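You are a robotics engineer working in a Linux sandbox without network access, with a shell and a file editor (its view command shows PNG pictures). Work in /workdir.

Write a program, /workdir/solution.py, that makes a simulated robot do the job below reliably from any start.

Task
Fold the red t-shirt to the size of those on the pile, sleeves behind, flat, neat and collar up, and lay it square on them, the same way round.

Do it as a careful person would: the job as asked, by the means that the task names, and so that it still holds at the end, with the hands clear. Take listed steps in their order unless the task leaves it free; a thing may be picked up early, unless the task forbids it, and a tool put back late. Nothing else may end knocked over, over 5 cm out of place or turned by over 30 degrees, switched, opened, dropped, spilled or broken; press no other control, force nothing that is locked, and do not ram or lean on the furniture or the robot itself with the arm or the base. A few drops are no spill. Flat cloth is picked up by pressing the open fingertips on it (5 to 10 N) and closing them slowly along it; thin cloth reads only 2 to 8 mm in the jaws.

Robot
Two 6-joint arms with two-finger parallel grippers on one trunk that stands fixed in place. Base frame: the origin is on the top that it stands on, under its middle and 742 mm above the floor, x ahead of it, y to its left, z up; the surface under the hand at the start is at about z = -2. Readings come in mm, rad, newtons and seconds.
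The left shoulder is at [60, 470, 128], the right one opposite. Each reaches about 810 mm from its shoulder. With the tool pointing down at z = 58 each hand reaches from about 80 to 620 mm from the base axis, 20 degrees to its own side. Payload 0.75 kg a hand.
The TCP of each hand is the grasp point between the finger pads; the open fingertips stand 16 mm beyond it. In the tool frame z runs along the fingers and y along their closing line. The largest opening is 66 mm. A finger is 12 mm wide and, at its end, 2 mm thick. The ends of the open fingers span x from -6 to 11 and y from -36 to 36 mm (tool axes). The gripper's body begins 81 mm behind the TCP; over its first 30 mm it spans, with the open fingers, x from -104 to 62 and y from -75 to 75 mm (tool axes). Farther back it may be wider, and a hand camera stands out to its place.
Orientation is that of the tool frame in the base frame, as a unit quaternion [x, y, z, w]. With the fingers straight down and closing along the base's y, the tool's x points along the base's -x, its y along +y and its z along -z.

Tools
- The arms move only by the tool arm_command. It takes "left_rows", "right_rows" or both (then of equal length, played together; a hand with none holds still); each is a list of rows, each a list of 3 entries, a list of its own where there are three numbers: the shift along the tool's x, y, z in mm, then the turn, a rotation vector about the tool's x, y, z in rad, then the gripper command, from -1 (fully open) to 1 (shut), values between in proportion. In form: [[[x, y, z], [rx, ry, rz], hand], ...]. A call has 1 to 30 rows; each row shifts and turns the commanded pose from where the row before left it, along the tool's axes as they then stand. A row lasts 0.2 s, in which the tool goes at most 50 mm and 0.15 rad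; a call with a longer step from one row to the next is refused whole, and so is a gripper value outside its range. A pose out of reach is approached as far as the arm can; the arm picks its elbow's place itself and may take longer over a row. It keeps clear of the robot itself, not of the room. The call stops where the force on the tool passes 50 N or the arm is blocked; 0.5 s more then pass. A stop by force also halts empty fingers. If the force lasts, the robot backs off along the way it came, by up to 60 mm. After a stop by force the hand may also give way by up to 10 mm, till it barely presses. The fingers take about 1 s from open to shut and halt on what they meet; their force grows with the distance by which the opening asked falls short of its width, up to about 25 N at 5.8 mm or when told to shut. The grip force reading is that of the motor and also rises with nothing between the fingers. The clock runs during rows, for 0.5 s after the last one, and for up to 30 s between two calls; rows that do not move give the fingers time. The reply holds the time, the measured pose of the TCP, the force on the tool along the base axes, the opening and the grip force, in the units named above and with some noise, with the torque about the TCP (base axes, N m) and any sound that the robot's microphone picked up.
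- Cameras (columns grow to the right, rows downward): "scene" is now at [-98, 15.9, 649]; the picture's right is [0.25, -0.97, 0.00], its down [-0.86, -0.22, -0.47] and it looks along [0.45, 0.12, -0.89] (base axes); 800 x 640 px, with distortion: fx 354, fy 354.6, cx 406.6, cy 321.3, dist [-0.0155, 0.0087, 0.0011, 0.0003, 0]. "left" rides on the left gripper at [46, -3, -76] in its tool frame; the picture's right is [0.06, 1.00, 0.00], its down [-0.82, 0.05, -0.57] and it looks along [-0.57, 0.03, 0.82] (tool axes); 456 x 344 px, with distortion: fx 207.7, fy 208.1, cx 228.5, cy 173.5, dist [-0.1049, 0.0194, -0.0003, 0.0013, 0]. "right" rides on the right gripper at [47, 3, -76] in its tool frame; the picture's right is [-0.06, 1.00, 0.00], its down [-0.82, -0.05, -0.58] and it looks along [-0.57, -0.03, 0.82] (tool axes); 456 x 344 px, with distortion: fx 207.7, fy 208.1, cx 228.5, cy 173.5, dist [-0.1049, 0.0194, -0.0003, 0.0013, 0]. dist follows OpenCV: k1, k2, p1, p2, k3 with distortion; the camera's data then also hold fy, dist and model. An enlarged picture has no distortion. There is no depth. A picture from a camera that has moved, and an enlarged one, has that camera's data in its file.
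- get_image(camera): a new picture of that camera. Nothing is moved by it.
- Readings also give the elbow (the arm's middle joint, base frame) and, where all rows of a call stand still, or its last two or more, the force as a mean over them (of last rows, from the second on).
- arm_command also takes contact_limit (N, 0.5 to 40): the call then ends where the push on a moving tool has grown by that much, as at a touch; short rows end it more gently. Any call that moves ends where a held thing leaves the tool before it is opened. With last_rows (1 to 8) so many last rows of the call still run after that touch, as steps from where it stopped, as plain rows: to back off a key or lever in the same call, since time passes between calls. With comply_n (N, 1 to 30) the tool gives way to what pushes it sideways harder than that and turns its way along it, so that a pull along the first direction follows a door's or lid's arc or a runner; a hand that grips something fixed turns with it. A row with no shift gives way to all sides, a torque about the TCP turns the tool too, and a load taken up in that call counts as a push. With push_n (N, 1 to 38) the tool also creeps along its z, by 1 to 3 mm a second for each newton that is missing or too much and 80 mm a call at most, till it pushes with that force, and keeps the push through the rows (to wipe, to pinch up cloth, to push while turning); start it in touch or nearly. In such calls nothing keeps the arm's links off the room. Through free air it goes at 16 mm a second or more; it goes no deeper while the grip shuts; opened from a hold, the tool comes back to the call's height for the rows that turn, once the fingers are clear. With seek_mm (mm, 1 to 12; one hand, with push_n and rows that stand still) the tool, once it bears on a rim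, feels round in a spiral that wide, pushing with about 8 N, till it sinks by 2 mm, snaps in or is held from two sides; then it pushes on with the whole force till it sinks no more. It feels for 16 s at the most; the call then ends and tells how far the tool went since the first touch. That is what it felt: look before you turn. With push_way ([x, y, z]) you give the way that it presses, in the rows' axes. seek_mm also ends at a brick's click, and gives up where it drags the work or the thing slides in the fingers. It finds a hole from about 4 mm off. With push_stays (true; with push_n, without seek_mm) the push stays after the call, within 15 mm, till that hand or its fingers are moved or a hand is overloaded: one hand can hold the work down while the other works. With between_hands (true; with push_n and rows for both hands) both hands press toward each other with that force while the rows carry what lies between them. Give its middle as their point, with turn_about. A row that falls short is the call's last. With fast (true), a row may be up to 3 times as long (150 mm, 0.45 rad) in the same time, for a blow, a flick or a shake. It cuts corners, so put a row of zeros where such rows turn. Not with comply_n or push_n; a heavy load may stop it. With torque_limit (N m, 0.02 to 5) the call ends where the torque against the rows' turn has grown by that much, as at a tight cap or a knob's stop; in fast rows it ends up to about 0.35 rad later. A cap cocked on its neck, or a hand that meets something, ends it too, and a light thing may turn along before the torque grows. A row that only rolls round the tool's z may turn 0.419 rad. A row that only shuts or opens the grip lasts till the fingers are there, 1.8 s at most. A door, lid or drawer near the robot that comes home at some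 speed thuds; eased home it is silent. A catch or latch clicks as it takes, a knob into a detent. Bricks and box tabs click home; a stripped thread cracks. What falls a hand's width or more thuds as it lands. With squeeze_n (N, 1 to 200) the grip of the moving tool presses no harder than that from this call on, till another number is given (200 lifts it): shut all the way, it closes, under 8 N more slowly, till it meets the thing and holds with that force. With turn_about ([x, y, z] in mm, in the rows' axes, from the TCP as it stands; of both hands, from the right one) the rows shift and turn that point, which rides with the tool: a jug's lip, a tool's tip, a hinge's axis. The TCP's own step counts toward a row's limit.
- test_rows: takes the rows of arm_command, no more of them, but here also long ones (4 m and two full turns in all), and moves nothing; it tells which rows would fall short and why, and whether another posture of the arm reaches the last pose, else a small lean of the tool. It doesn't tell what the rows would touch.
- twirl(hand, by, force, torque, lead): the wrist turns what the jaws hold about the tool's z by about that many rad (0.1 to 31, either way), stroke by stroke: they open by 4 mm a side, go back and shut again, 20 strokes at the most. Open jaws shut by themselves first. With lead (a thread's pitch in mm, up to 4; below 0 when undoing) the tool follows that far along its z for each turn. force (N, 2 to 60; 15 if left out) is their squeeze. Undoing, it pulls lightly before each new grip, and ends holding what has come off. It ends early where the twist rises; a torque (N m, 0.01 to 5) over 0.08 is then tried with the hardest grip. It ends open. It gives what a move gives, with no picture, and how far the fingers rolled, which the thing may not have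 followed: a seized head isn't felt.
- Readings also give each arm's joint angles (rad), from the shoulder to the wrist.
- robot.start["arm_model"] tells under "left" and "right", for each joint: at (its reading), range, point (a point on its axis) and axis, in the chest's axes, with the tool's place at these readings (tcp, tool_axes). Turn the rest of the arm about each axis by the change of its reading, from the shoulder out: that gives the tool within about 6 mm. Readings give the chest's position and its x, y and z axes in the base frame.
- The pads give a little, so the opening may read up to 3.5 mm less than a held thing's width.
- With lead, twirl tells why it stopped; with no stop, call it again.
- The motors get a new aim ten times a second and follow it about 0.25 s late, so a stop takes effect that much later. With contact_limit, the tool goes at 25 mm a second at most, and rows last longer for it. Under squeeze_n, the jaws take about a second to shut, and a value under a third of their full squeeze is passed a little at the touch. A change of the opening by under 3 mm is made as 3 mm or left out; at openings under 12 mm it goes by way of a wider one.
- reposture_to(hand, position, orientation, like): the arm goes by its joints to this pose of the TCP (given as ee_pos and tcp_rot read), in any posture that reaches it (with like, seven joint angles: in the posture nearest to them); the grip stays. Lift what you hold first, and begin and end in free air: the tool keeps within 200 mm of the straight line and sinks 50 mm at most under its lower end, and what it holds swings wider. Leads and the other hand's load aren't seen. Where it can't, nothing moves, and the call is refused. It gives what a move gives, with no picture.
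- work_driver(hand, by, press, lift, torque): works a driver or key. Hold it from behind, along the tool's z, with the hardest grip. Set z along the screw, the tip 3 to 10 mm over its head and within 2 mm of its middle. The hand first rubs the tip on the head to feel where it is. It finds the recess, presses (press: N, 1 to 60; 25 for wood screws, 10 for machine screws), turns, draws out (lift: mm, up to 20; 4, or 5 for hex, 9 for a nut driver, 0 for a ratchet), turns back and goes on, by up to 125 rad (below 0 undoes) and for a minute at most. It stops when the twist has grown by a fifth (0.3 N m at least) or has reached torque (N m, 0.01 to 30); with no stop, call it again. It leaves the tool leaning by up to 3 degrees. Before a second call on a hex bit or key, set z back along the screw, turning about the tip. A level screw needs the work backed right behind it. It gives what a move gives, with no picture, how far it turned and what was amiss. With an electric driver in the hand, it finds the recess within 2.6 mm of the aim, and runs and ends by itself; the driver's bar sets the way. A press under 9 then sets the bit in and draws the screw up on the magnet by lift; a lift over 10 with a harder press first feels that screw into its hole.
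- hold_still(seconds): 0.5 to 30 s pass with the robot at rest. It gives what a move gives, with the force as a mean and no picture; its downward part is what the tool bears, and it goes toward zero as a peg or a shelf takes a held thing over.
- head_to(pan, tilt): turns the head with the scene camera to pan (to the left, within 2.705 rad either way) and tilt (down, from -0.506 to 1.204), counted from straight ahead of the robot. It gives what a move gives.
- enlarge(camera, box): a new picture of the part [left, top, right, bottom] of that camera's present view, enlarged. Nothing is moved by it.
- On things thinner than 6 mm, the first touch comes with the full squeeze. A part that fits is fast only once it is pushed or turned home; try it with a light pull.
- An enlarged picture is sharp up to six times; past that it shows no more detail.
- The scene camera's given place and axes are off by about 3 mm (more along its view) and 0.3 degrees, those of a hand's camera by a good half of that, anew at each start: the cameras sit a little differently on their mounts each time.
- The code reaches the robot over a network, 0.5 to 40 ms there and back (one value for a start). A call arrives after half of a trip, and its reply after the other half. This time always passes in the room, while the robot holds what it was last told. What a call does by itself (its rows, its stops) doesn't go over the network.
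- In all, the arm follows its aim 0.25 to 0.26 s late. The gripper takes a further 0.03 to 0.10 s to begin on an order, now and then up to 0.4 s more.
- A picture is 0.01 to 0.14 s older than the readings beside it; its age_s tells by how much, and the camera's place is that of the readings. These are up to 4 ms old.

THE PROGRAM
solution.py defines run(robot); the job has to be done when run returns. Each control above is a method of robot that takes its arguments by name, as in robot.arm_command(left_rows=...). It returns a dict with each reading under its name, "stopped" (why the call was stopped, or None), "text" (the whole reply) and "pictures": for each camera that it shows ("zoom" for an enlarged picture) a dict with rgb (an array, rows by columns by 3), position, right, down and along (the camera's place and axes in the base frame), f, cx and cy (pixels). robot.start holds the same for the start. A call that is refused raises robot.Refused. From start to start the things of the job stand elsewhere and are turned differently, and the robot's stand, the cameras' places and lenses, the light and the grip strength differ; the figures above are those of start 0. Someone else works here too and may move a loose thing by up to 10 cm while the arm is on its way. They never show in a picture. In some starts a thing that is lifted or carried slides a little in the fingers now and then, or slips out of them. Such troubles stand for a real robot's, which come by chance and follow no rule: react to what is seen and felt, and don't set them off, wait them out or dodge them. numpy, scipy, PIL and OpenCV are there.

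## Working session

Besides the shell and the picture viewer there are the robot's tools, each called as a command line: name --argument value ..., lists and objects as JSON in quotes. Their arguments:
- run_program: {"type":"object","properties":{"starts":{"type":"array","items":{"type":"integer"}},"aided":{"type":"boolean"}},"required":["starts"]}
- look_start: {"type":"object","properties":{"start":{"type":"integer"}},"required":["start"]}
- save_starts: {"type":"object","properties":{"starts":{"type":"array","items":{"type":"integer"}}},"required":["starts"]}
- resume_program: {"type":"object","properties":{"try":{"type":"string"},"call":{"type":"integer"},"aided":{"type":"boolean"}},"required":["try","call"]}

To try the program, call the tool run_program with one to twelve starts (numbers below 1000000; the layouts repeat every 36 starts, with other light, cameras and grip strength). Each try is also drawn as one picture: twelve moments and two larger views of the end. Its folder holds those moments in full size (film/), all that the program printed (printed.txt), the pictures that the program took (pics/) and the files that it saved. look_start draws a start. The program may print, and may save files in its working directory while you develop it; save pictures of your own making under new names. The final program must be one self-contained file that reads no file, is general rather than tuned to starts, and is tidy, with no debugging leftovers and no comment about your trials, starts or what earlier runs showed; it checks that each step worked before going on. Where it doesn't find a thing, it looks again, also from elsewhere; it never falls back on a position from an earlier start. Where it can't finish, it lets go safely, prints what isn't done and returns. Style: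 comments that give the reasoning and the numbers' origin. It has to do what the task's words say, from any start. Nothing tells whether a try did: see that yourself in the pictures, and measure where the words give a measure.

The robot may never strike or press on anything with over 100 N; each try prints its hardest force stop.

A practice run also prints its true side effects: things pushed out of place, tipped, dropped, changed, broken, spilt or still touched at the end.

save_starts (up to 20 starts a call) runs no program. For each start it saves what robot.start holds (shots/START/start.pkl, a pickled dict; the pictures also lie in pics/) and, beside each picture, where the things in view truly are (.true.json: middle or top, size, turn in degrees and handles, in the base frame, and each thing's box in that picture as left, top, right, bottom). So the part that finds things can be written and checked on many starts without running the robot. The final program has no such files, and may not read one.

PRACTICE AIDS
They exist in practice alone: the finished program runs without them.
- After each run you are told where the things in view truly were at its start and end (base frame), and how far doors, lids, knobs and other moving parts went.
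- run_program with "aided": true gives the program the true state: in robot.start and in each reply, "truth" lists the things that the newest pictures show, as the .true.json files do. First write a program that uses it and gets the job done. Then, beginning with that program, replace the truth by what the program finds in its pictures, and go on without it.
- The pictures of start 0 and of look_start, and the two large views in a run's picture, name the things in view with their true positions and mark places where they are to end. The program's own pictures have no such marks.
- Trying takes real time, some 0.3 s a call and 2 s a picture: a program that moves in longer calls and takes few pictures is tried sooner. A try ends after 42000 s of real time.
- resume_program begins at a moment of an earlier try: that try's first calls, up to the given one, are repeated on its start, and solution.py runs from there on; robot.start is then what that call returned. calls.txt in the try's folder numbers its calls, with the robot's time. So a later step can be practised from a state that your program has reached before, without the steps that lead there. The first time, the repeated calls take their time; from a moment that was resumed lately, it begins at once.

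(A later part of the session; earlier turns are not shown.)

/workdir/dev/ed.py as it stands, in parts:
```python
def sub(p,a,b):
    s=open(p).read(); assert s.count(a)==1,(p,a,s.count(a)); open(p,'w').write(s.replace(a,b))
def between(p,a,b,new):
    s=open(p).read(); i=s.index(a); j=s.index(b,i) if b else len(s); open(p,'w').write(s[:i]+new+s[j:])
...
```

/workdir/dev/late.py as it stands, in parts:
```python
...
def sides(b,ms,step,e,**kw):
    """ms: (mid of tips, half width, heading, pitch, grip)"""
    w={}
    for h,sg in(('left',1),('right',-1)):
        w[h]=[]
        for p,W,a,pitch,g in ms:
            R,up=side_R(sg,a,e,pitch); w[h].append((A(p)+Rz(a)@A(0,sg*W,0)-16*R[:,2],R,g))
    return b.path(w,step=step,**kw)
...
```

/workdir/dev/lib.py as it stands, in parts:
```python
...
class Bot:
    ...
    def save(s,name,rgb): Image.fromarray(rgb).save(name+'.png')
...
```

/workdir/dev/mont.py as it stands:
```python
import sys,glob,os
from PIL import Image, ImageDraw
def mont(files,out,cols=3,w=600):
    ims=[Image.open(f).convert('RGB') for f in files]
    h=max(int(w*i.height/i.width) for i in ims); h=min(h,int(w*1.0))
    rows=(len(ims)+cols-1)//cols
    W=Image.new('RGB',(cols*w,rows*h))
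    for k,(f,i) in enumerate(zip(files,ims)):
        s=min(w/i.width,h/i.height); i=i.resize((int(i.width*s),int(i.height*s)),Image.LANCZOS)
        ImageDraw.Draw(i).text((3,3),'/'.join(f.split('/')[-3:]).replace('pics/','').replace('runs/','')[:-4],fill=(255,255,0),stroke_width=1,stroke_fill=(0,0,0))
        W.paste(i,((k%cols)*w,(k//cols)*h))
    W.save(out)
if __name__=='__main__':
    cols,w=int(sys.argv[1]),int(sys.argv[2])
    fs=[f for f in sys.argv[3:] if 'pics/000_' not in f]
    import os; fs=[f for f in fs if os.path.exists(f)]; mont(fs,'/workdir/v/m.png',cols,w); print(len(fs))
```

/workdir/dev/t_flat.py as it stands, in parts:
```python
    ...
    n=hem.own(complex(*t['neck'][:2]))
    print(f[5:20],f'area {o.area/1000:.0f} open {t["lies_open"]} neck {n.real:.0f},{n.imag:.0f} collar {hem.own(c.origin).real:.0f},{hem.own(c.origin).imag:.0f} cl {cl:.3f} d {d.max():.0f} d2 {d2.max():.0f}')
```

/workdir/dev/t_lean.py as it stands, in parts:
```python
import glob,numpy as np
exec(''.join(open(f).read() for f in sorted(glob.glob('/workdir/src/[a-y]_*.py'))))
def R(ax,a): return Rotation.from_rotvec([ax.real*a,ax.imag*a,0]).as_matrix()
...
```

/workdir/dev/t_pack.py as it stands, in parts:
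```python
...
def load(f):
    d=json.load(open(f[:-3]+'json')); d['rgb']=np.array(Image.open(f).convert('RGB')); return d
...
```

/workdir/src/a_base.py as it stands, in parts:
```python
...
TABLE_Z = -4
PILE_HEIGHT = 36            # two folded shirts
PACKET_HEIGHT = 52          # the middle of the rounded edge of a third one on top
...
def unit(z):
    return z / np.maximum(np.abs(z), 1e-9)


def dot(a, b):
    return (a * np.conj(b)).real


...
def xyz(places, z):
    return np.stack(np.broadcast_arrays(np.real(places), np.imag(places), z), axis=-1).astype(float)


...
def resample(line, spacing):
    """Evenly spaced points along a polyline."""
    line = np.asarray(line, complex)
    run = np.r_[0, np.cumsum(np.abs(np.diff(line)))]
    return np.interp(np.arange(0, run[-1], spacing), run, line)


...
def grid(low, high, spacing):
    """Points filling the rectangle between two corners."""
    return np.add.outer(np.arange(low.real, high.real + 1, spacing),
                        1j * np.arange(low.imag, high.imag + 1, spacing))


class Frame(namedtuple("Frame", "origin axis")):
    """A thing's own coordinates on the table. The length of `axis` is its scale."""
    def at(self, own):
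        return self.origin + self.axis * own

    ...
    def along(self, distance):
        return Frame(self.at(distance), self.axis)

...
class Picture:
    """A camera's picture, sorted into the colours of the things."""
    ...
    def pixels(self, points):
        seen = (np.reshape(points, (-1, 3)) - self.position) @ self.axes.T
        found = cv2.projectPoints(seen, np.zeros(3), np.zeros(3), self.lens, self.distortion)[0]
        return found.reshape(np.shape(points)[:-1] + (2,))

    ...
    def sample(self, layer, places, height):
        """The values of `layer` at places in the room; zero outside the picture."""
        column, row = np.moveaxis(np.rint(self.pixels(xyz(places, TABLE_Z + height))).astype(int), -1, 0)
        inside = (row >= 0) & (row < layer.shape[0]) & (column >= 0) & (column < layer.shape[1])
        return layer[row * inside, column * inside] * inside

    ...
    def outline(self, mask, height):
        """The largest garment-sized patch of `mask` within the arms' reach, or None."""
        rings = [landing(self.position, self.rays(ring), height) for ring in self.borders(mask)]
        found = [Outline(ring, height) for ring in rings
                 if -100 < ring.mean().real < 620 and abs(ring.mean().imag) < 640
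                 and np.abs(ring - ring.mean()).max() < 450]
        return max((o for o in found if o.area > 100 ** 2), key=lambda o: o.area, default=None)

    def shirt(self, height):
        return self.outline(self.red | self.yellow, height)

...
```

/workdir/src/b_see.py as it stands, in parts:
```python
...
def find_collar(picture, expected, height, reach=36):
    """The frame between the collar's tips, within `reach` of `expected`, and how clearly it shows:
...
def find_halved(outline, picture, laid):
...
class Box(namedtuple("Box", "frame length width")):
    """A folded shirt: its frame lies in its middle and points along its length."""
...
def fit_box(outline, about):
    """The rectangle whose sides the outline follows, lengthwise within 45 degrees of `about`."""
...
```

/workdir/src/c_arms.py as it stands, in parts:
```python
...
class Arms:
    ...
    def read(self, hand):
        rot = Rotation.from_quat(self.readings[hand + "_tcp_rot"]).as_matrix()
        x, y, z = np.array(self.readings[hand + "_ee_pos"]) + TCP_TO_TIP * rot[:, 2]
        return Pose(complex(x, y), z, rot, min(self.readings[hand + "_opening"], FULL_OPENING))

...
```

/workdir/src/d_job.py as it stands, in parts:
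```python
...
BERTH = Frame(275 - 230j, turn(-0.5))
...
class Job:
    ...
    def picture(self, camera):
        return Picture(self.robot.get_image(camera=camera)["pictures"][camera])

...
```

```bash
cd /workdir && cat > dev/t_quad.py <<'E'
import glob, pickle, sys, re
exec(''.join(open(f).read() for f in sorted(glob.glob('src/[a-y]_*.py'))))
# collar L, collar R, right C, right F, fold R, fold L, left F, left C
PR=[(w,o) for w in (1,-1j,-1,1j) for o in (62,-62)]
def over(o,p,pile,b):
    r=[]
    for w,off in PR:
        half=abs((complex(pile.length,pile.width)/w).real)/2
        own=pile.frame.own(o.points)/w; mid=(pile.frame.own(b.frame.origin)/w).imag
        k=(np.abs(own.imag-mid-off)<14)&(own.real>20)
        hid=p.sample(p.black,o.points[k]+9*o.normals[k],PACKET_HEIGHT).mean()
        r.append(np.median(own.real[k])-half if hid<.6 else np.nan)
    return np.array(r)
f=lambda a:' '.join('   .' if np.isnan(v) else f'{v:4.0f}' for v in a)
R=[];dR=[];dP=[];F=[]
for d in sorted(glob.glob(f'runs/{sys.argv[1]}_start*'),key=lambda s:int(s.split('start')[-1])):
    L=open(d+'/log.txt').read(); A=re.findall(r'AIM \((.*?),(.*?)\)',L); rows=[]
    for i,(tag,n) in enumerate(re.findall(r'PACK (\S+) t(\d+)',L)):
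        raw,t,T=pickle.load(open(f'{d}/t{n}.pkl','rb')); q=pickle.load(open(f'{d}/p{n}.pkl','rb')); pile=Box(Frame(*q[:2]),*q[2:])
        p=Picture(raw); o=p.shirt(PACKET_HEIGHT); e=over(o,p,pile,fit_box(o,pile.frame.axis))
        print(d[14:].ljust(3),tag.rjust(3),f(e), f'| {pile.length:.0f}x{pile.width:.0f}' if i==0 else '')
        if i<3: a=complex(*map(float,A[i])); rows.append((float(tag),e-np.array([dot(a,w) for w,_ in PR]),i))
        if tag=='rel': dR.append(e-last)
        if tag=='pat': dP.append(e-last)
        last=e
    if rows: rows.sort(key=lambda r:r[0]); R.append([r[1] for r in rows])
R=np.array(R)
for k,s in enumerate((-20,20,60)): print('mean',s,f(np.nanmean(R[:,k],0)),' sd',f(np.nanstd(R[:,k],0)))
print('60--20',f(np.nanmean(R[:,2]-R[:,0],0)),' sd',f(np.nanstd(R[:,2]-R[:,0],0)))
print('rel',f(np.nanmean(dR,0)),' sd',f(np.nanstd(dR,0))); print('pat',f(np.nanmean(dP,0)),' sd',f(np.nanstd(dP,0)))
E
python3 dev/t_quad.py 045 2>/dev/null
```

```text
1   -20    .   -4   12    7   -3    .    .   -2 | 213x171
1    60    .   12    7    2  -21    .    9    2 
1    20    .    4   13   11    0    .   10    6 
1   rel    2    3   16   14    1   -2    8    9 
1   pat   -9    2   18   14    3    2    7   14 
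2    60    .    4    2  -20   -4    .    .   11 | 205x180
2    20    .  -12   18   -0   31    .    .   10 
2   -20    .   -8   15    1   33    .    .    5 
2   rel   -0   -8   17    6   34    4   12    2 
2   pat   -3   -8   20    9   36    .   12    6 
5    60    .   25    5    1  -19    .   -2   -1 | 213x179
5    20    .   13   11   13    1    .   -1    1 
5   -20    .    3    4   10   22    .    4    5 
5   rel   10    6    6   12   23   14    5    6 
5   pat   -1    6   10   17   32   20    4    4 
6    20    .   33   12   -5  -29  -32    5    3 | 215x177
6   -20    .    9    7   12   -3  -19  -40    9 
6    60    .   40    2   -5  -31  -19    7    2 
6   rel    9   34    8   -0  -27    .    2   13 
6   pat    2   27   13    5  -23   -0   -0   14 
7   -20    .  -17   11    5   10  -31  -22    0 | 219x174
7    60    .    5    6   -9  -29    .    7    2 
7    20    .   -8   11    2   -7  -33  -26    2 
7   rel   -6   -7   13    5   -5   -4    6    0 
7   pat  -14   -6   15    7   -2    .    5   -1 
9    20    .   -4   13    9   10    .   -1   -1 | 211x182
9   -20    .    8    5   12   20    .    2    4 
9    60    .   10   10   10  -14    .    4    6 
9   rel   24   11   12   12  -11   -1    2    8 
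9   pat   11   12   14   11   -5    1    3    9 
10  -20   36   -9   21   32   34    .    .  -10 | 215x183
10   60   28   -4   10   21   23    .   -3    0 
10   20   34   -4    6   13    .    .    .    7 
10  rel   15   -2    7   14   22   -2    7   12 
10  pat    2   -2    8   15   24    0    7   15 
11   60    .   -3    7  -15  -14    .   12    2 | 212x173
11   20    .    6   13    7   19    .    8   -0 
11  -20    .    8   11   10   27    .   10    1 
11  rel   -3    9   13   11   29    .    7    3 
11  pat   -7    7   15   13   30    .    7    3 
13  -20   16  -11   23   35   20    .    .   -5 | 213x180
13   60   22   -8   18   30   11    .   -3   10 
13   20   18  -17   11   24   22    .    .   16 
13  rel    6  -14   16   27   27   -5    4   14 
13  pat   -3  -11   22   29   33    .    5   12 
24   20    7   -6   15   12   14    .    .  -16 | 210x181
24  -20    .  -11    7   13   26    .   -4   -3 
24   60    .    5    9    6   -7    .   -2    1 
24  rel    1    4   11    7   -6    0   -5    1 
24  pat   -2    2   12   10   -3    1   -6   -3 
28  -20    .  -28   22  -45   49    .    .  -12 | 211x179
28   60    .   -7   17  -50   21    .    .   -1 
28   20    .  -10   10    8   21    .    .   11 
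28  rel    8  -10   12   11   22   -7   26   15 
28  pat   -3  -11   14   14   26   -0   22   13 
mean -20   16  -14    7    3   30  -22   -5    4  sd   10   15    6   21   18    2   17    8
mean 20    8  -10   11    7   18  -21    4    5  sd   10   15    7   14   17    1   13    8
mean 60   14   -5    8   -3    4  -22    3    3  sd    6   18   10   23   20    0   10    7
60--20   -2    9    1   -6  -26    1   11   -1  sd    4   10    5   10   11    0   18    3
rel  -16    0    3    3    2   29    3    2  sd    3    2    2    1    1    0   12    4
pat   -8   -1    3    2    4    4   -1    0  sd    4    3    1    2    2    2    1    2
```

```bash
cd /workdir && cat > dev/t_col.py <<'E'
import glob, pickle, sys, re
from PIL import Image
exec(''.join(open(f).read() for f in sorted(glob.glob('src/[a-y]_*.py'))))
if len(sys.argv)>3: exec(open(sys.argv[3]).read())
ims=[];err=[]
for d in sorted(sum((glob.glob(f'runs/{r}_start*') for r in sys.argv[1].split(',')),[])):
    L=open(d+'/log.txt').read()
    for i,(tag,n) in enumerate(re.findall(r'PACK (\S*) t(\d+)',L)):
        raw,t,T=pickle.load(open(f'{d}/t{n}.pkl','rb')); q=pickle.load(open(f'{d}/p{n}.pkl','rb')); pile=Box(Frame(*q[:2]),*q[2:])
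        p=Picture(raw); o=p.shirt(PACKET_HEIGHT); b=fit_box(o,pile.frame.axis); F=b.frame.along(b.length/2)
        c,cl=find_collar(p,F,PACKET_HEIGHT+8); nk=F.own(complex(*t['neck'][:2])); e=F.own(c.origin)-nk; err.append((e,cl,d[5:]+'/'+n))
        G=F.at(grid(-100-110j,29+109j,1))[::-1,::-1]; px=p.pixels(xyz(G,TABLE_Z+PACKET_HEIGHT+8)).astype(np.float32); im=cv2.remap(raw['rgb'],px[...,0],px[...,1],1).copy()
        P=lambda q:(int(109-q.imag),int(29-q.real))
        cv2.circle(im,P(F.own(c.origin)),3,(0,255,255),-1); cv2.circle(im,P(nk),2,(0,0,255),-1); cv2.putText(im,f'{cl:.3f}',(0,125),0,.45,(0,0,0)); ims.append((abs(e.imag-5),im))
E=np.array([e[0] for e in err]); print(len(E),'v err median',np.median(E.imag).round(),'sd',E.imag.std().round(1),'>15:',(abs(E.imag-np.median(E.imag))>15).sum(),'u',E.real.mean().round(),E.real.std().round(1),'clarity',np.percentile([e[1] for e in err],[0,5,50]).round(3))
ims=[i for _,i in sorted(ims,key=lambda a:-a[0])][:int(sys.argv[2])]
Image.fromarray(np.vstack([np.hstack(ims[i:i+6]) for i in range(0,len(ims),6)])).save('v/m.png')
E
python3 dev/t_col.py 038,044,045 24
```

```text
91 v err median 2.0 sd 15.5 >15: 17 u 16.0 20.7 clarity [0.053 0.071 0.094]
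```

View /workdir/v/m.png

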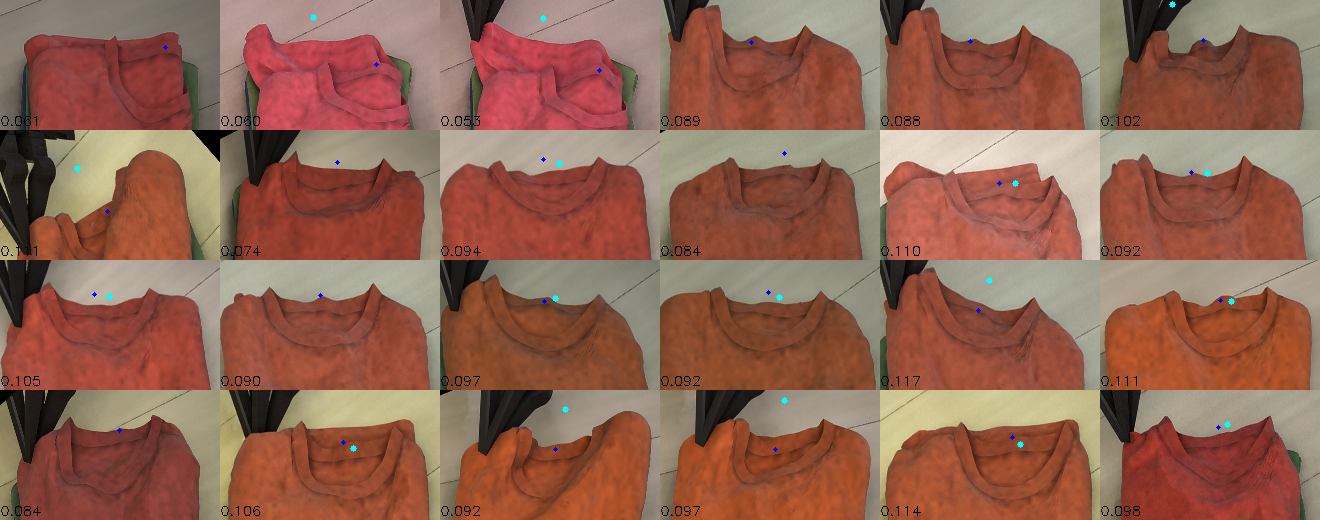

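```bash
cd /workdir && cat > /tmp/fc.py <<'E'
import os
V=os.environ['V']
def find_collar(picture, expected, height, reach=36):
    across = np.linspace(-0.92, 0.92, 31)
    shifts = grid(-reach * (1 + 1j), reach * (1 + 1j), 2).ravel()
    cloth = picture.light * cv2.erode(picture.red.astype(np.uint8), np.ones((3, 3)))
    best=(None,-1)
    for depth,hw in {'a':[(52,52)],'b':[(45,48)],'c':list(product((36,50),(42,52))),'d':[(45,48)],'e':[(45,48)]}[V]:
        neckline = resample(depth * (np.abs(across) ** 2.3 - 1) + 1j * hw* across, 3)
        normals = 1j * unit(np.gradient(neckline))
        S = [picture.sample(cloth, expected.at(shifts[:, None] + neckline + off * normals), height) for off in ((7, 0, -6) if V<'d' else (3,-4,-9,-14))]
        ok=np.min(S,axis=0)>0
        if V<'d': inside, shadow, band=S; c=1 - 2 * shadow / (inside + band + 1e-6)
        elif V=='d': c=1-S[0]/(S[1]+1e-6)
        else: c=1-(S[0]+S[3])/(S[1]+S[2]+1e-6)
        clarity = (np.clip(c, -0.2, 0.2)*ok).mean(axis=1)
        if clarity.max()>best[1]: best=expected.along(shifts[clarity.argmax()]), clarity.max()
    return best
E
for v in a b c d e; do (echo "$v $(V=$v python3 dev/t_col.py 044,045 24 /tmp/fc.py)") & done; wait
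```

```text
b 73 v err median -5.0 sd 9.9 >15: 8 u -4.0 11.6 clarity [0.058 0.067 0.088]
d 73 v err median -3.0 sd 10.5 >15: 8 u -3.0 10.9 clarity [0.026 0.047 0.075]
e 73 v err median -7.0 sd 10.7 >15: 11 u -3.0 11.3 clarity [0.039 0.045 0.068]
a 73 v err median -2.0 sd 8.8 >15: 3 u 2.0 12.6 clarity [0.054 0.066 0.082]
c 73 v err median -1.0 sd 9.1 >15: 6 u -8.0 13.4 clarity [0.07  0.08  0.096]
```

```bash
cd /workdir && sed -i 's/abs(e.imag-5)/abs(e.imag+2)+abs(e.real-2)*.5/' dev/t_col.py && V=a python3 dev/t_col.py 038,044,045 24 /tmp/fc.py
```

```text
91 v err median -2.0 sd 13.1 >15: 10 u 4.0 14.8 clarity [0.044 0.055 0.081]
```

View /workdir/v/m.png

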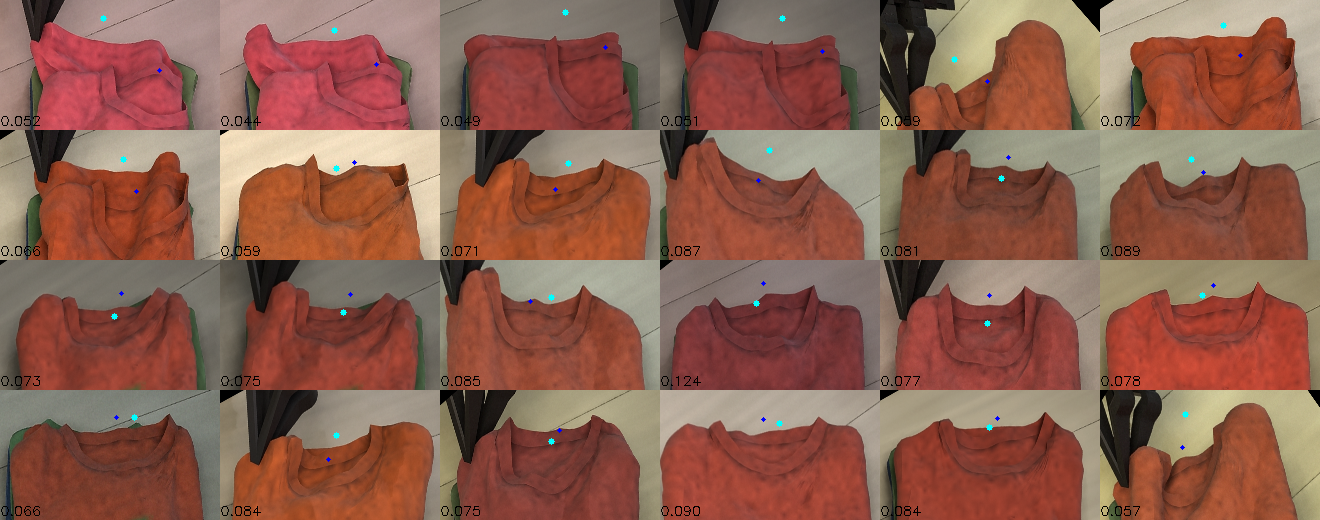

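```bash
cd /workdir && python3 - <<'E'
exec(open('dev/ed.py').read())
between(B,'def find_collar(','# The halved shirt: its frame','''def find_collar(picture, expected, height, reach=36 + 60j):
    """The frame between the collar's tips, within `reach` of `expected`, and how clearly it shows:
    by what part the shadow under the front of the neckline is darker than the cloth to both sides."""
    across = np.linspace(-0.92, 0.92, 31)
    neckline = resample(52 * (np.abs(across) ** 2.3 - 1 + 1j * across), 3)
    normals = 1j * unit(np.gradient(neckline))
    shifts = grid(-reach, reach, 2).ravel()
    cloth = picture.light * cv2.erode(picture.red.astype(np.uint8), np.ones((3, 3)))
    inside, shadow, band = (picture.sample(cloth, expected.at(shifts[:, None] + neckline + off * normals), height)
                            for off in (7, 0, -6))
    darker = np.clip(1 - 2 * shadow / (inside + band + 1e-6), -0.2, 0.2)
    clarity = np.mean(darker * (inside * shadow * band > 0), axis=1)
    return expected.along(shifts[clarity.argmax()]), clarity.max()


''')
E
cat dev/ed.py; grep -n "The halved shirt: its frame" src/b_see.py
cat > dev/t_left.py <<'E'
import glob, pickle, sys, re
exec(''.join(open(f).read() for f in sorted(glob.glob('src/[a-y]_*.py'))))
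R=[]
for d in sorted(glob.glob('runs/04[45]_start*')):
    L=open(d+'/log.txt').read(); P=re.findall(r'PACK (\S+) t(\d+)',L)
    if not P: continue
    def load(n):
        raw,t,T=pickle.load(open(f'{d}/t{n}.pkl','rb')); q=pickle.load(open(f'{d}/p{n}.pkl','rb')); pile=Box(Frame(*q[:2]),*q[2:]); p=Picture(raw); o=p.shirt(PACKET_HEIGHT); return p,o,pile,t
    p,o,pile,t=load(P[-3][1]); own=pile.frame.own(o.points); b=fit_box(o,pile.frame.axis); y0=pile.frame.own(b.frame.origin).imag
    tuft=own.real[own.imag-y0>30].max()
    line=[l for l in L[:L.index(f'LOOK t{P[-3][1]}')].split('\n') if l.startswith('#')][-1]
    l,r=[pile.frame.own(complex(*map(float,m.split()[:2]))) for m in re.findall(r'[lr] \[(.*?)\]',line)]
    hid=p.sample(p.black,o.points+9*o.normals,PACKET_HEIGHT); k=hid&(own.real>30)&(own.imag>30); tip=own[k][own.real[k].argmin()] if k.any() else np.nan
    nearL=own.real[own.imag-y0>40].min()
    p,o,pile,t=load(P[-1][1]); own=pile.frame.own(o.points); k=np.abs(own.imag-y0-62)<20
    cl=np.median(own.real[k&(own.real>20)]); fl=np.median(own.real[k&(own.real<-20)]); le=np.median(own.imag[(own.imag>20)&(np.abs(own.real)<70)])
    R.append([cl,fl,(cl+fl)/2,cl-fl,tuft-cl,tuft-(cl+fl)/2,tip.real-cl,tip.real-(cl+fl)/2,r.real-cl,l.real-fl,nearL-fl,(tuft+nearL-cl-fl)/2,(l+r).real/2-(cl+fl)/2,(l+r).imag/2-le])
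    print(d[5:],np.round(R[-1]).astype(int))
print('cl fl mid len tuft-cl tuft-mid tip-cl tip-mid r-cl l-fl nearL-fl both hands handsy'); print(np.nanmean(R,0).round()); print(np.nanstd(R,0).round(1))
E
python3 dev/t_left.py
```

```text
def sub(p,a,b):
    s=open(p).read(); assert s.count(a)==1,(p,a,s.count(a)); open(p,'w').write(s.replace(a,b))
def between(p,a,b,new):
    s=open(p).read(); i=s.index(a); j=s.index(b,i) if b else len(s); open(p,'w').write(s[:i]+new+s[j:])
A,B,C,J,Z=['/workdir/src/'+f for f in ('a_base.py','b_see.py','c_arms.py','d_job.py','z_dev.py')]
94:# The halved shirt: its frame lies in the middle of the fold. The rest are places in that frame: between
044_start1 [113 -93  10 206  19 122 -14  89 -21   6  -1   9  -7 -11]
044_start2 [ 120 -105    8  226    1  114  -35   78  -38    6    8    4  -16  -26]
044_start6 [  98 -108   -5  207   20  123   -9   95  -35   16    4   12   -9  -18]
045_start1 [  95 -108   -7  203   14  115  -16   85  -23   11    6   10   -6  -11]
045_start10 [ 109 -109    0  218   34  143   -2  107  -25   14    3   18   -5   -7]
045_start11 [  98 -116   -9  214   34  141    1  107  -13   14    0   17    1  -14]
045_start13 [ 103 -110   -3  213   24  131  -11   96  -26   24    7   15   -1   -4]
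045_start2 [  95 -111   -8  206    8  111    6  109  -19   22   18   13    1  -36]
045_start24 [ 102 -107   -3  209   32  137    4  109  -18   27    8   20    4    2]
045_start28 [ 103 -104   -1  207   18  121  -21   82  -21   27   13   15    3  -12]
045_start5 [ 104 -124  -10  228   22  136  -24   90  -24   11   -1   10   -7   -9]
045_start6 [ 106 -107    0  213    8  115  -26   81  -52    5   -2    3  -23  -17]
045_start7 [  94 -113   -9  207   18  122  -16   87  -11   19   18   18    4   -8]
045_start9 [ 115 -107    4  222   15  126  -33   78  -36   11    3    9  -13  -13]
cl fl mid len tuft-cl tuft-mid tip-cl tip-mid r-cl l-fl nearL-fl both hands handsy
[ 104. -109.   -2.  213.   19.  125.  -14.   92.  -26.   15.    6.   12.
   -5.  -13.]
[ 7.7  6.4  6.   7.6  9.6 10.1 12.6 11.1 10.5  7.3  6.2  5.   7.9  9.1]
```

```bash
cd /workdir && python3 - <<'E'
exec(open('dev/ed.py').read())
between('dev/t_quad.py','def over(','f=lambda a','''OUT=np.repeat([1,-1j,-1,1j],2); END=1j*OUT*np.tile([1,-1],4)
def over(o,p,pile,b):
    own=pile.frame.own(o.points); m=pile.frame.own(b.frame.origin)
    return np.array([dot(own,w)[dot(own-m,e)>45].max() for w,e in zip(OUT,END)])-np.abs(dot(complex(pile.length,pile.width)/2,OUT))
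''')
sub('dev/t_quad.py',"R=np.array(R)\n","R=np.array(R); print('final',f(np.mean(F,0)),' sd',f(np.std(F,0)))\n")
sub('dev/t_quad.py',"dP.append(e-last)","dP.append(e-last+dR[-1]); F.append(e)")
E
python3 dev/t_quad.py 045 2>/dev/null | grep -v rel
python3 - <<'E'
import glob, pickle, json
exec(''.join(open(f).read() for f in sorted(glob.glob('/workdir/src/[a-y]_*.py'))))
from PIL import Image
OUT=np.repeat([1,-1j,-1,1j],2); END=1j*OUT*np.tile([1,-1],4); R=[]; ims=[]
for d in sorted(glob.glob('/workdir/runs/045_start*')):
    for f in sorted(glob.glob(d+'/pics/*zoom*.png'))[::-1]:
        raw=json.load(open(f[:-3]+'json')); raw['rgb']=np.array(Image.open(f).convert('RGB')); p=Picture(raw)
        if p.green.mean()<.15: continue
        o=p.outline(p.green,PILE_HEIGHT-10); pile=fit_box(o,BERTH.axis); own=pile.frame.own(o.points)
        R.append(np.r_[np.array([dot(own,w)[dot(own,e)>45].max() for w,e in zip(OUT,END)])-np.abs(dot(complex(pile.length,pile.width)/2,OUT)),pile.length,pile.width,100*o.area/pile.length/pile.width])
        im=raw['rgb'].copy()
        for px in p.pixels(xyz(o.points[::2],TABLE_Z+PILE_HEIGHT-10)): cv2.circle(im,tuple(px.astype(int).tolist()),1,(255,0,0),-1)
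        ims.append(cv2.resize(im,(500,400))); break
print(np.mean(R,0).round(),np.std(R,0).round(1)); Image.fromarray(np.hstack(ims[:3])).save('/workdir/v/m.png')
E
```

```text
1   -20   12   -3   13    9    7   -9    7   -1 | 213x171
1    60   12   12    9    6  -17  -11   10    2 
1    20    2    5   14   13    2   -4   11    7 
1   pat   -3    6   19   18    5    4    8   14 
2    60    1    9    2  -15    8    1   26   16 | 205x180
2    20   -7   -9   18    4   33   -1   18   14 
2   -20    1   -6   15    5   34   -9   16    7 
2   pat   -1   -6   20   12   37   10   13    7 
5    60   23   33    6    3   -5   -2   -1   -1 | 213x179
5    20   25   28   14   16    9   11    0    1 
5   -20   17   18    8   12   24   19    4    5 
5   pat    6   13   14   18   33   26    5    5 
6    20   16   36   15   -1  -26  -11    5    7 | 215x177
6   -20    3   13    8   12    4    4    7    9 
6    60    6   40    3   -4  -22    2    8   10 
6   pat    7   27   14    7  -15    3    0   15 
7   -20   -8  -13   11    9   14  -10    4    1 | 219x174
7    60   -0   11    6   -5  -18  -17   11    3 
7    20   -7   -2   12    6   -3  -14    9    2 
7   pat   -6    1   16   10    8    6    5    1 
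9    20   17    2   14   10   12    2   -0    2 | 211x182
9   -20   19   15    6   13   24   -3    3    6 
9    60   25   21   10   11   -3   -2    5    8 
9   pat   15   25   15   14    6    6    3   10 
10  -20   40    8   26   38   38   -7  -14   -8 | 215x183
10   60   31    3   13   22   34    3   -2    3 
10   20   35    6    6   14   26   -4    7    8 
10  pat    8   12    9   16   30   10   10   17 
11   60   14    6    9  -10   11    8   12    4 | 212x173
11   20   12   15   13    9   21    9    8    1 
11  -20   16   19   11   12   33    8   10    3 
11  pat   -4   13   16   15   37   14    8    3 
13  -20   20   -1   27   37   27   -3  -14   -3 | 213x180
13   60   25    0   23   31   18   -9    1   11 
13   20   21   -8   16   30   27   -3    7   17 
13  pat    1   -5   26   31   37   14    7   13 
24   20   15   -4   15   14   17    6  -13  -16 | 210x181
24  -20   19    2   10   14   27    7   -3   -3 
24   60   29   12    9    9   -5   -6    0    2 
24  pat    4   12   13   12   -2    4   -5   -1 
28  -20    5  -23   23   19   51    0    5   -9 | 211x179
28   60   17   -2   17   18   26  -26   18    2 
28   20   15   -5   10   10   29  -14   26   16 
28  pat    0   -6   14   16   32    4   22   14 
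final    3    8   16   15   19    9    7    9  sd    6   11    4    6   18    7    7    6
mean -20    5   -6    9   11   34    8    8    6  sd   13   16    7   12   17    7   11    8
mean 20    3   -4   12   10   23    7    8    7  sd   12   16    7   15   17    7   11    9
mean 60    5    2   10    6   14    6    8    6  sd   11   17   11   18   20    7   12    8
60--20    0    7    1   -5  -20   -2    1   -0  sd    4   10    5    9    8    7    2    1
pat  -12   -1    6    5    6   12   -3    1  sd   10    5    2    3    3    6    3    4
[  7.   5.   1.  -1.  -0.  -3.  -4.   2. 213. 178.  96.] [1.3 1.6 0.5 0.8 0.8 1.3 1.2 1.4 2.3 3.7 0.3]
```

View /workdir/v/m.png

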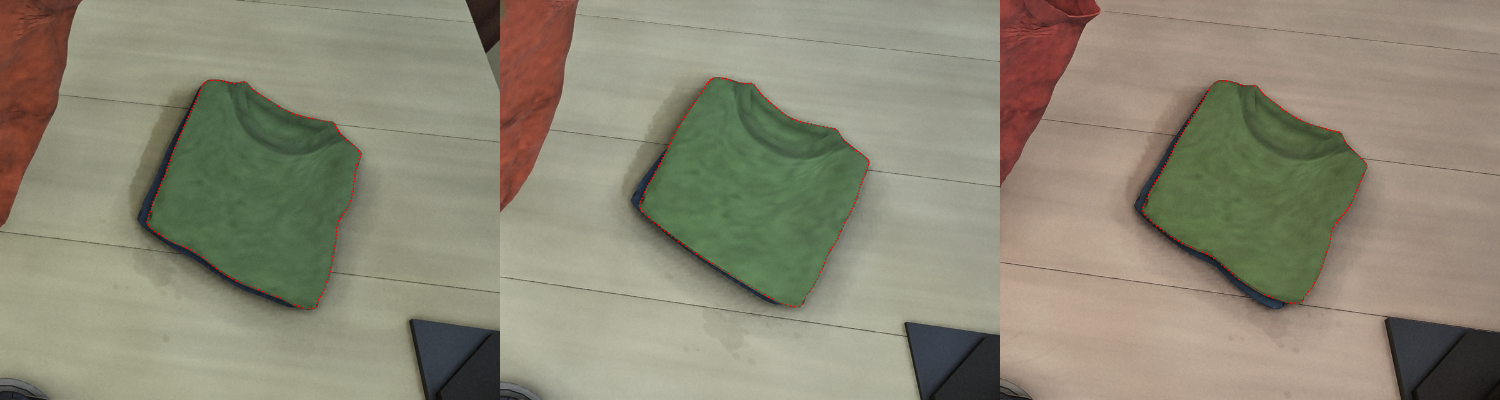

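```bash
cd /workdir && cat > dev/t_hv.py <<'E'
import glob, pickle, sys, re
exec(''.join(open(f).read() for f in sorted(glob.glob('src/[a-y]_*.py'))))
R=[]
for d in sorted(glob.glob('runs/045_start*')):
    L=open(d+'/log.txt').read(); out=[]; P=re.findall(r'HV (\S+) t(\d+) (\S+)',L)
    for tag,n,v in P+[('free',f'{int(P[-1][1])+1:02d}',P[-1][2])]:
        raw,t,T=pickle.load(open(f'{d}/t{n}.pkl','rb')); g=Frame(*pickle.load(open(f'{d}/g{P[0][1]}.pkl','rb'))); p=Picture(raw); o=p.shirt(6)
        h=find_halved(o,p,g); m=h and h.hem and round((h.hem-h.shoulder).real)
        nk=h and h.frame.own(complex(*t['neck'][:2]))
        out.append(f'{v:>3}>{m if h else "X"}'+(f' c{(h.collar-nk).real:.0f},{(h.collar-nk).imag:.0f}' if h else ''))
        if m is not None: R.append((float(v),m))
    print(d[14:].ljust(2),' | '.join(out))
R=np.array(R); k=np.polyfit(*R.T,1); print(k,np.std(np.polyval(k,R[:,0])-R[:,1]))
E
python3 dev/t_hv.py; python3 dev/mont.py 4 330 $(for s in 9 28; do grep ^HV runs/045_start$s/log.txt | head -4 | awk -v s=$s '{print "runs/045_start" s "/" $3 ".png"}'; done)
```

```text
1    9>10 c20,5 |   0>14 c26,7 | -11>25 c24,8 | -27>36 c26,7 |  -6>21 c24,6 |  -6>21 c24,6
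10  20>7 c8,-3 |  17>9 c10,-3 |  21>5 c10,-1 |  11>10 c15,-1 |  11>9 c15,-0
11  28>-4 c5,7 |  24>-6 c8,6 |  11>5 c7,6 | -19>X |   9>9 c9,5 |   9>6 c10,5
13  33>None c10,0 |  25>None c13,0 |  24>-11 c14,2 |  -0>18 c13,-2 |  -0>20 c13,-1
14 -18>32 c6,5 | -24>36 c8,4 | -22>35 c5,4 | -39>60 c-5,-8 | -28>54 c-5,-6 | -28>40 c8,3
2   -6>20 c13,15 | -19>28 c17,10 | -14>26 c14,12 | -36>43 c20,6 | -23>33 c16,10 | -23>33 c16,8
24  22>-5 c11,1 |  21>-3 c11,-1 |  13>8 c10,-2 | -10>X |   8>16 c10,-1 |   8>17 c11,1
28  46>None c-3,-13 |  44>None c-3,-12 |  29>-5 c2,-9 |  -5>19 c16,1 |  -5>21 c17,1
5   28>X |  24>X |  18>X | -14>21 c20,10 |  -2>X |  -2>11 c18,9
6   -0>14 c21,1 | -14>26 c24,-0 | -10>23 c21,4 | -28>41 c23,1 | -14>27 c23,3 | -14>29 c22,1
7    5>10 c12,7 |  -1>30 c-1,-5 |  -5>22 c12,7 | -27>42 c12,5 |  -4>22 c11,5 |  -4>21 c13,5
9   28>-10 c8,1 |  11>8 c8,-3 |   9>8 c8,-1 | -21>42 c9,-2 |   8>10 c8,1 |   8>10 c9,-0
[-0.84452069 17.04803774] 4.334966223602213
8
```

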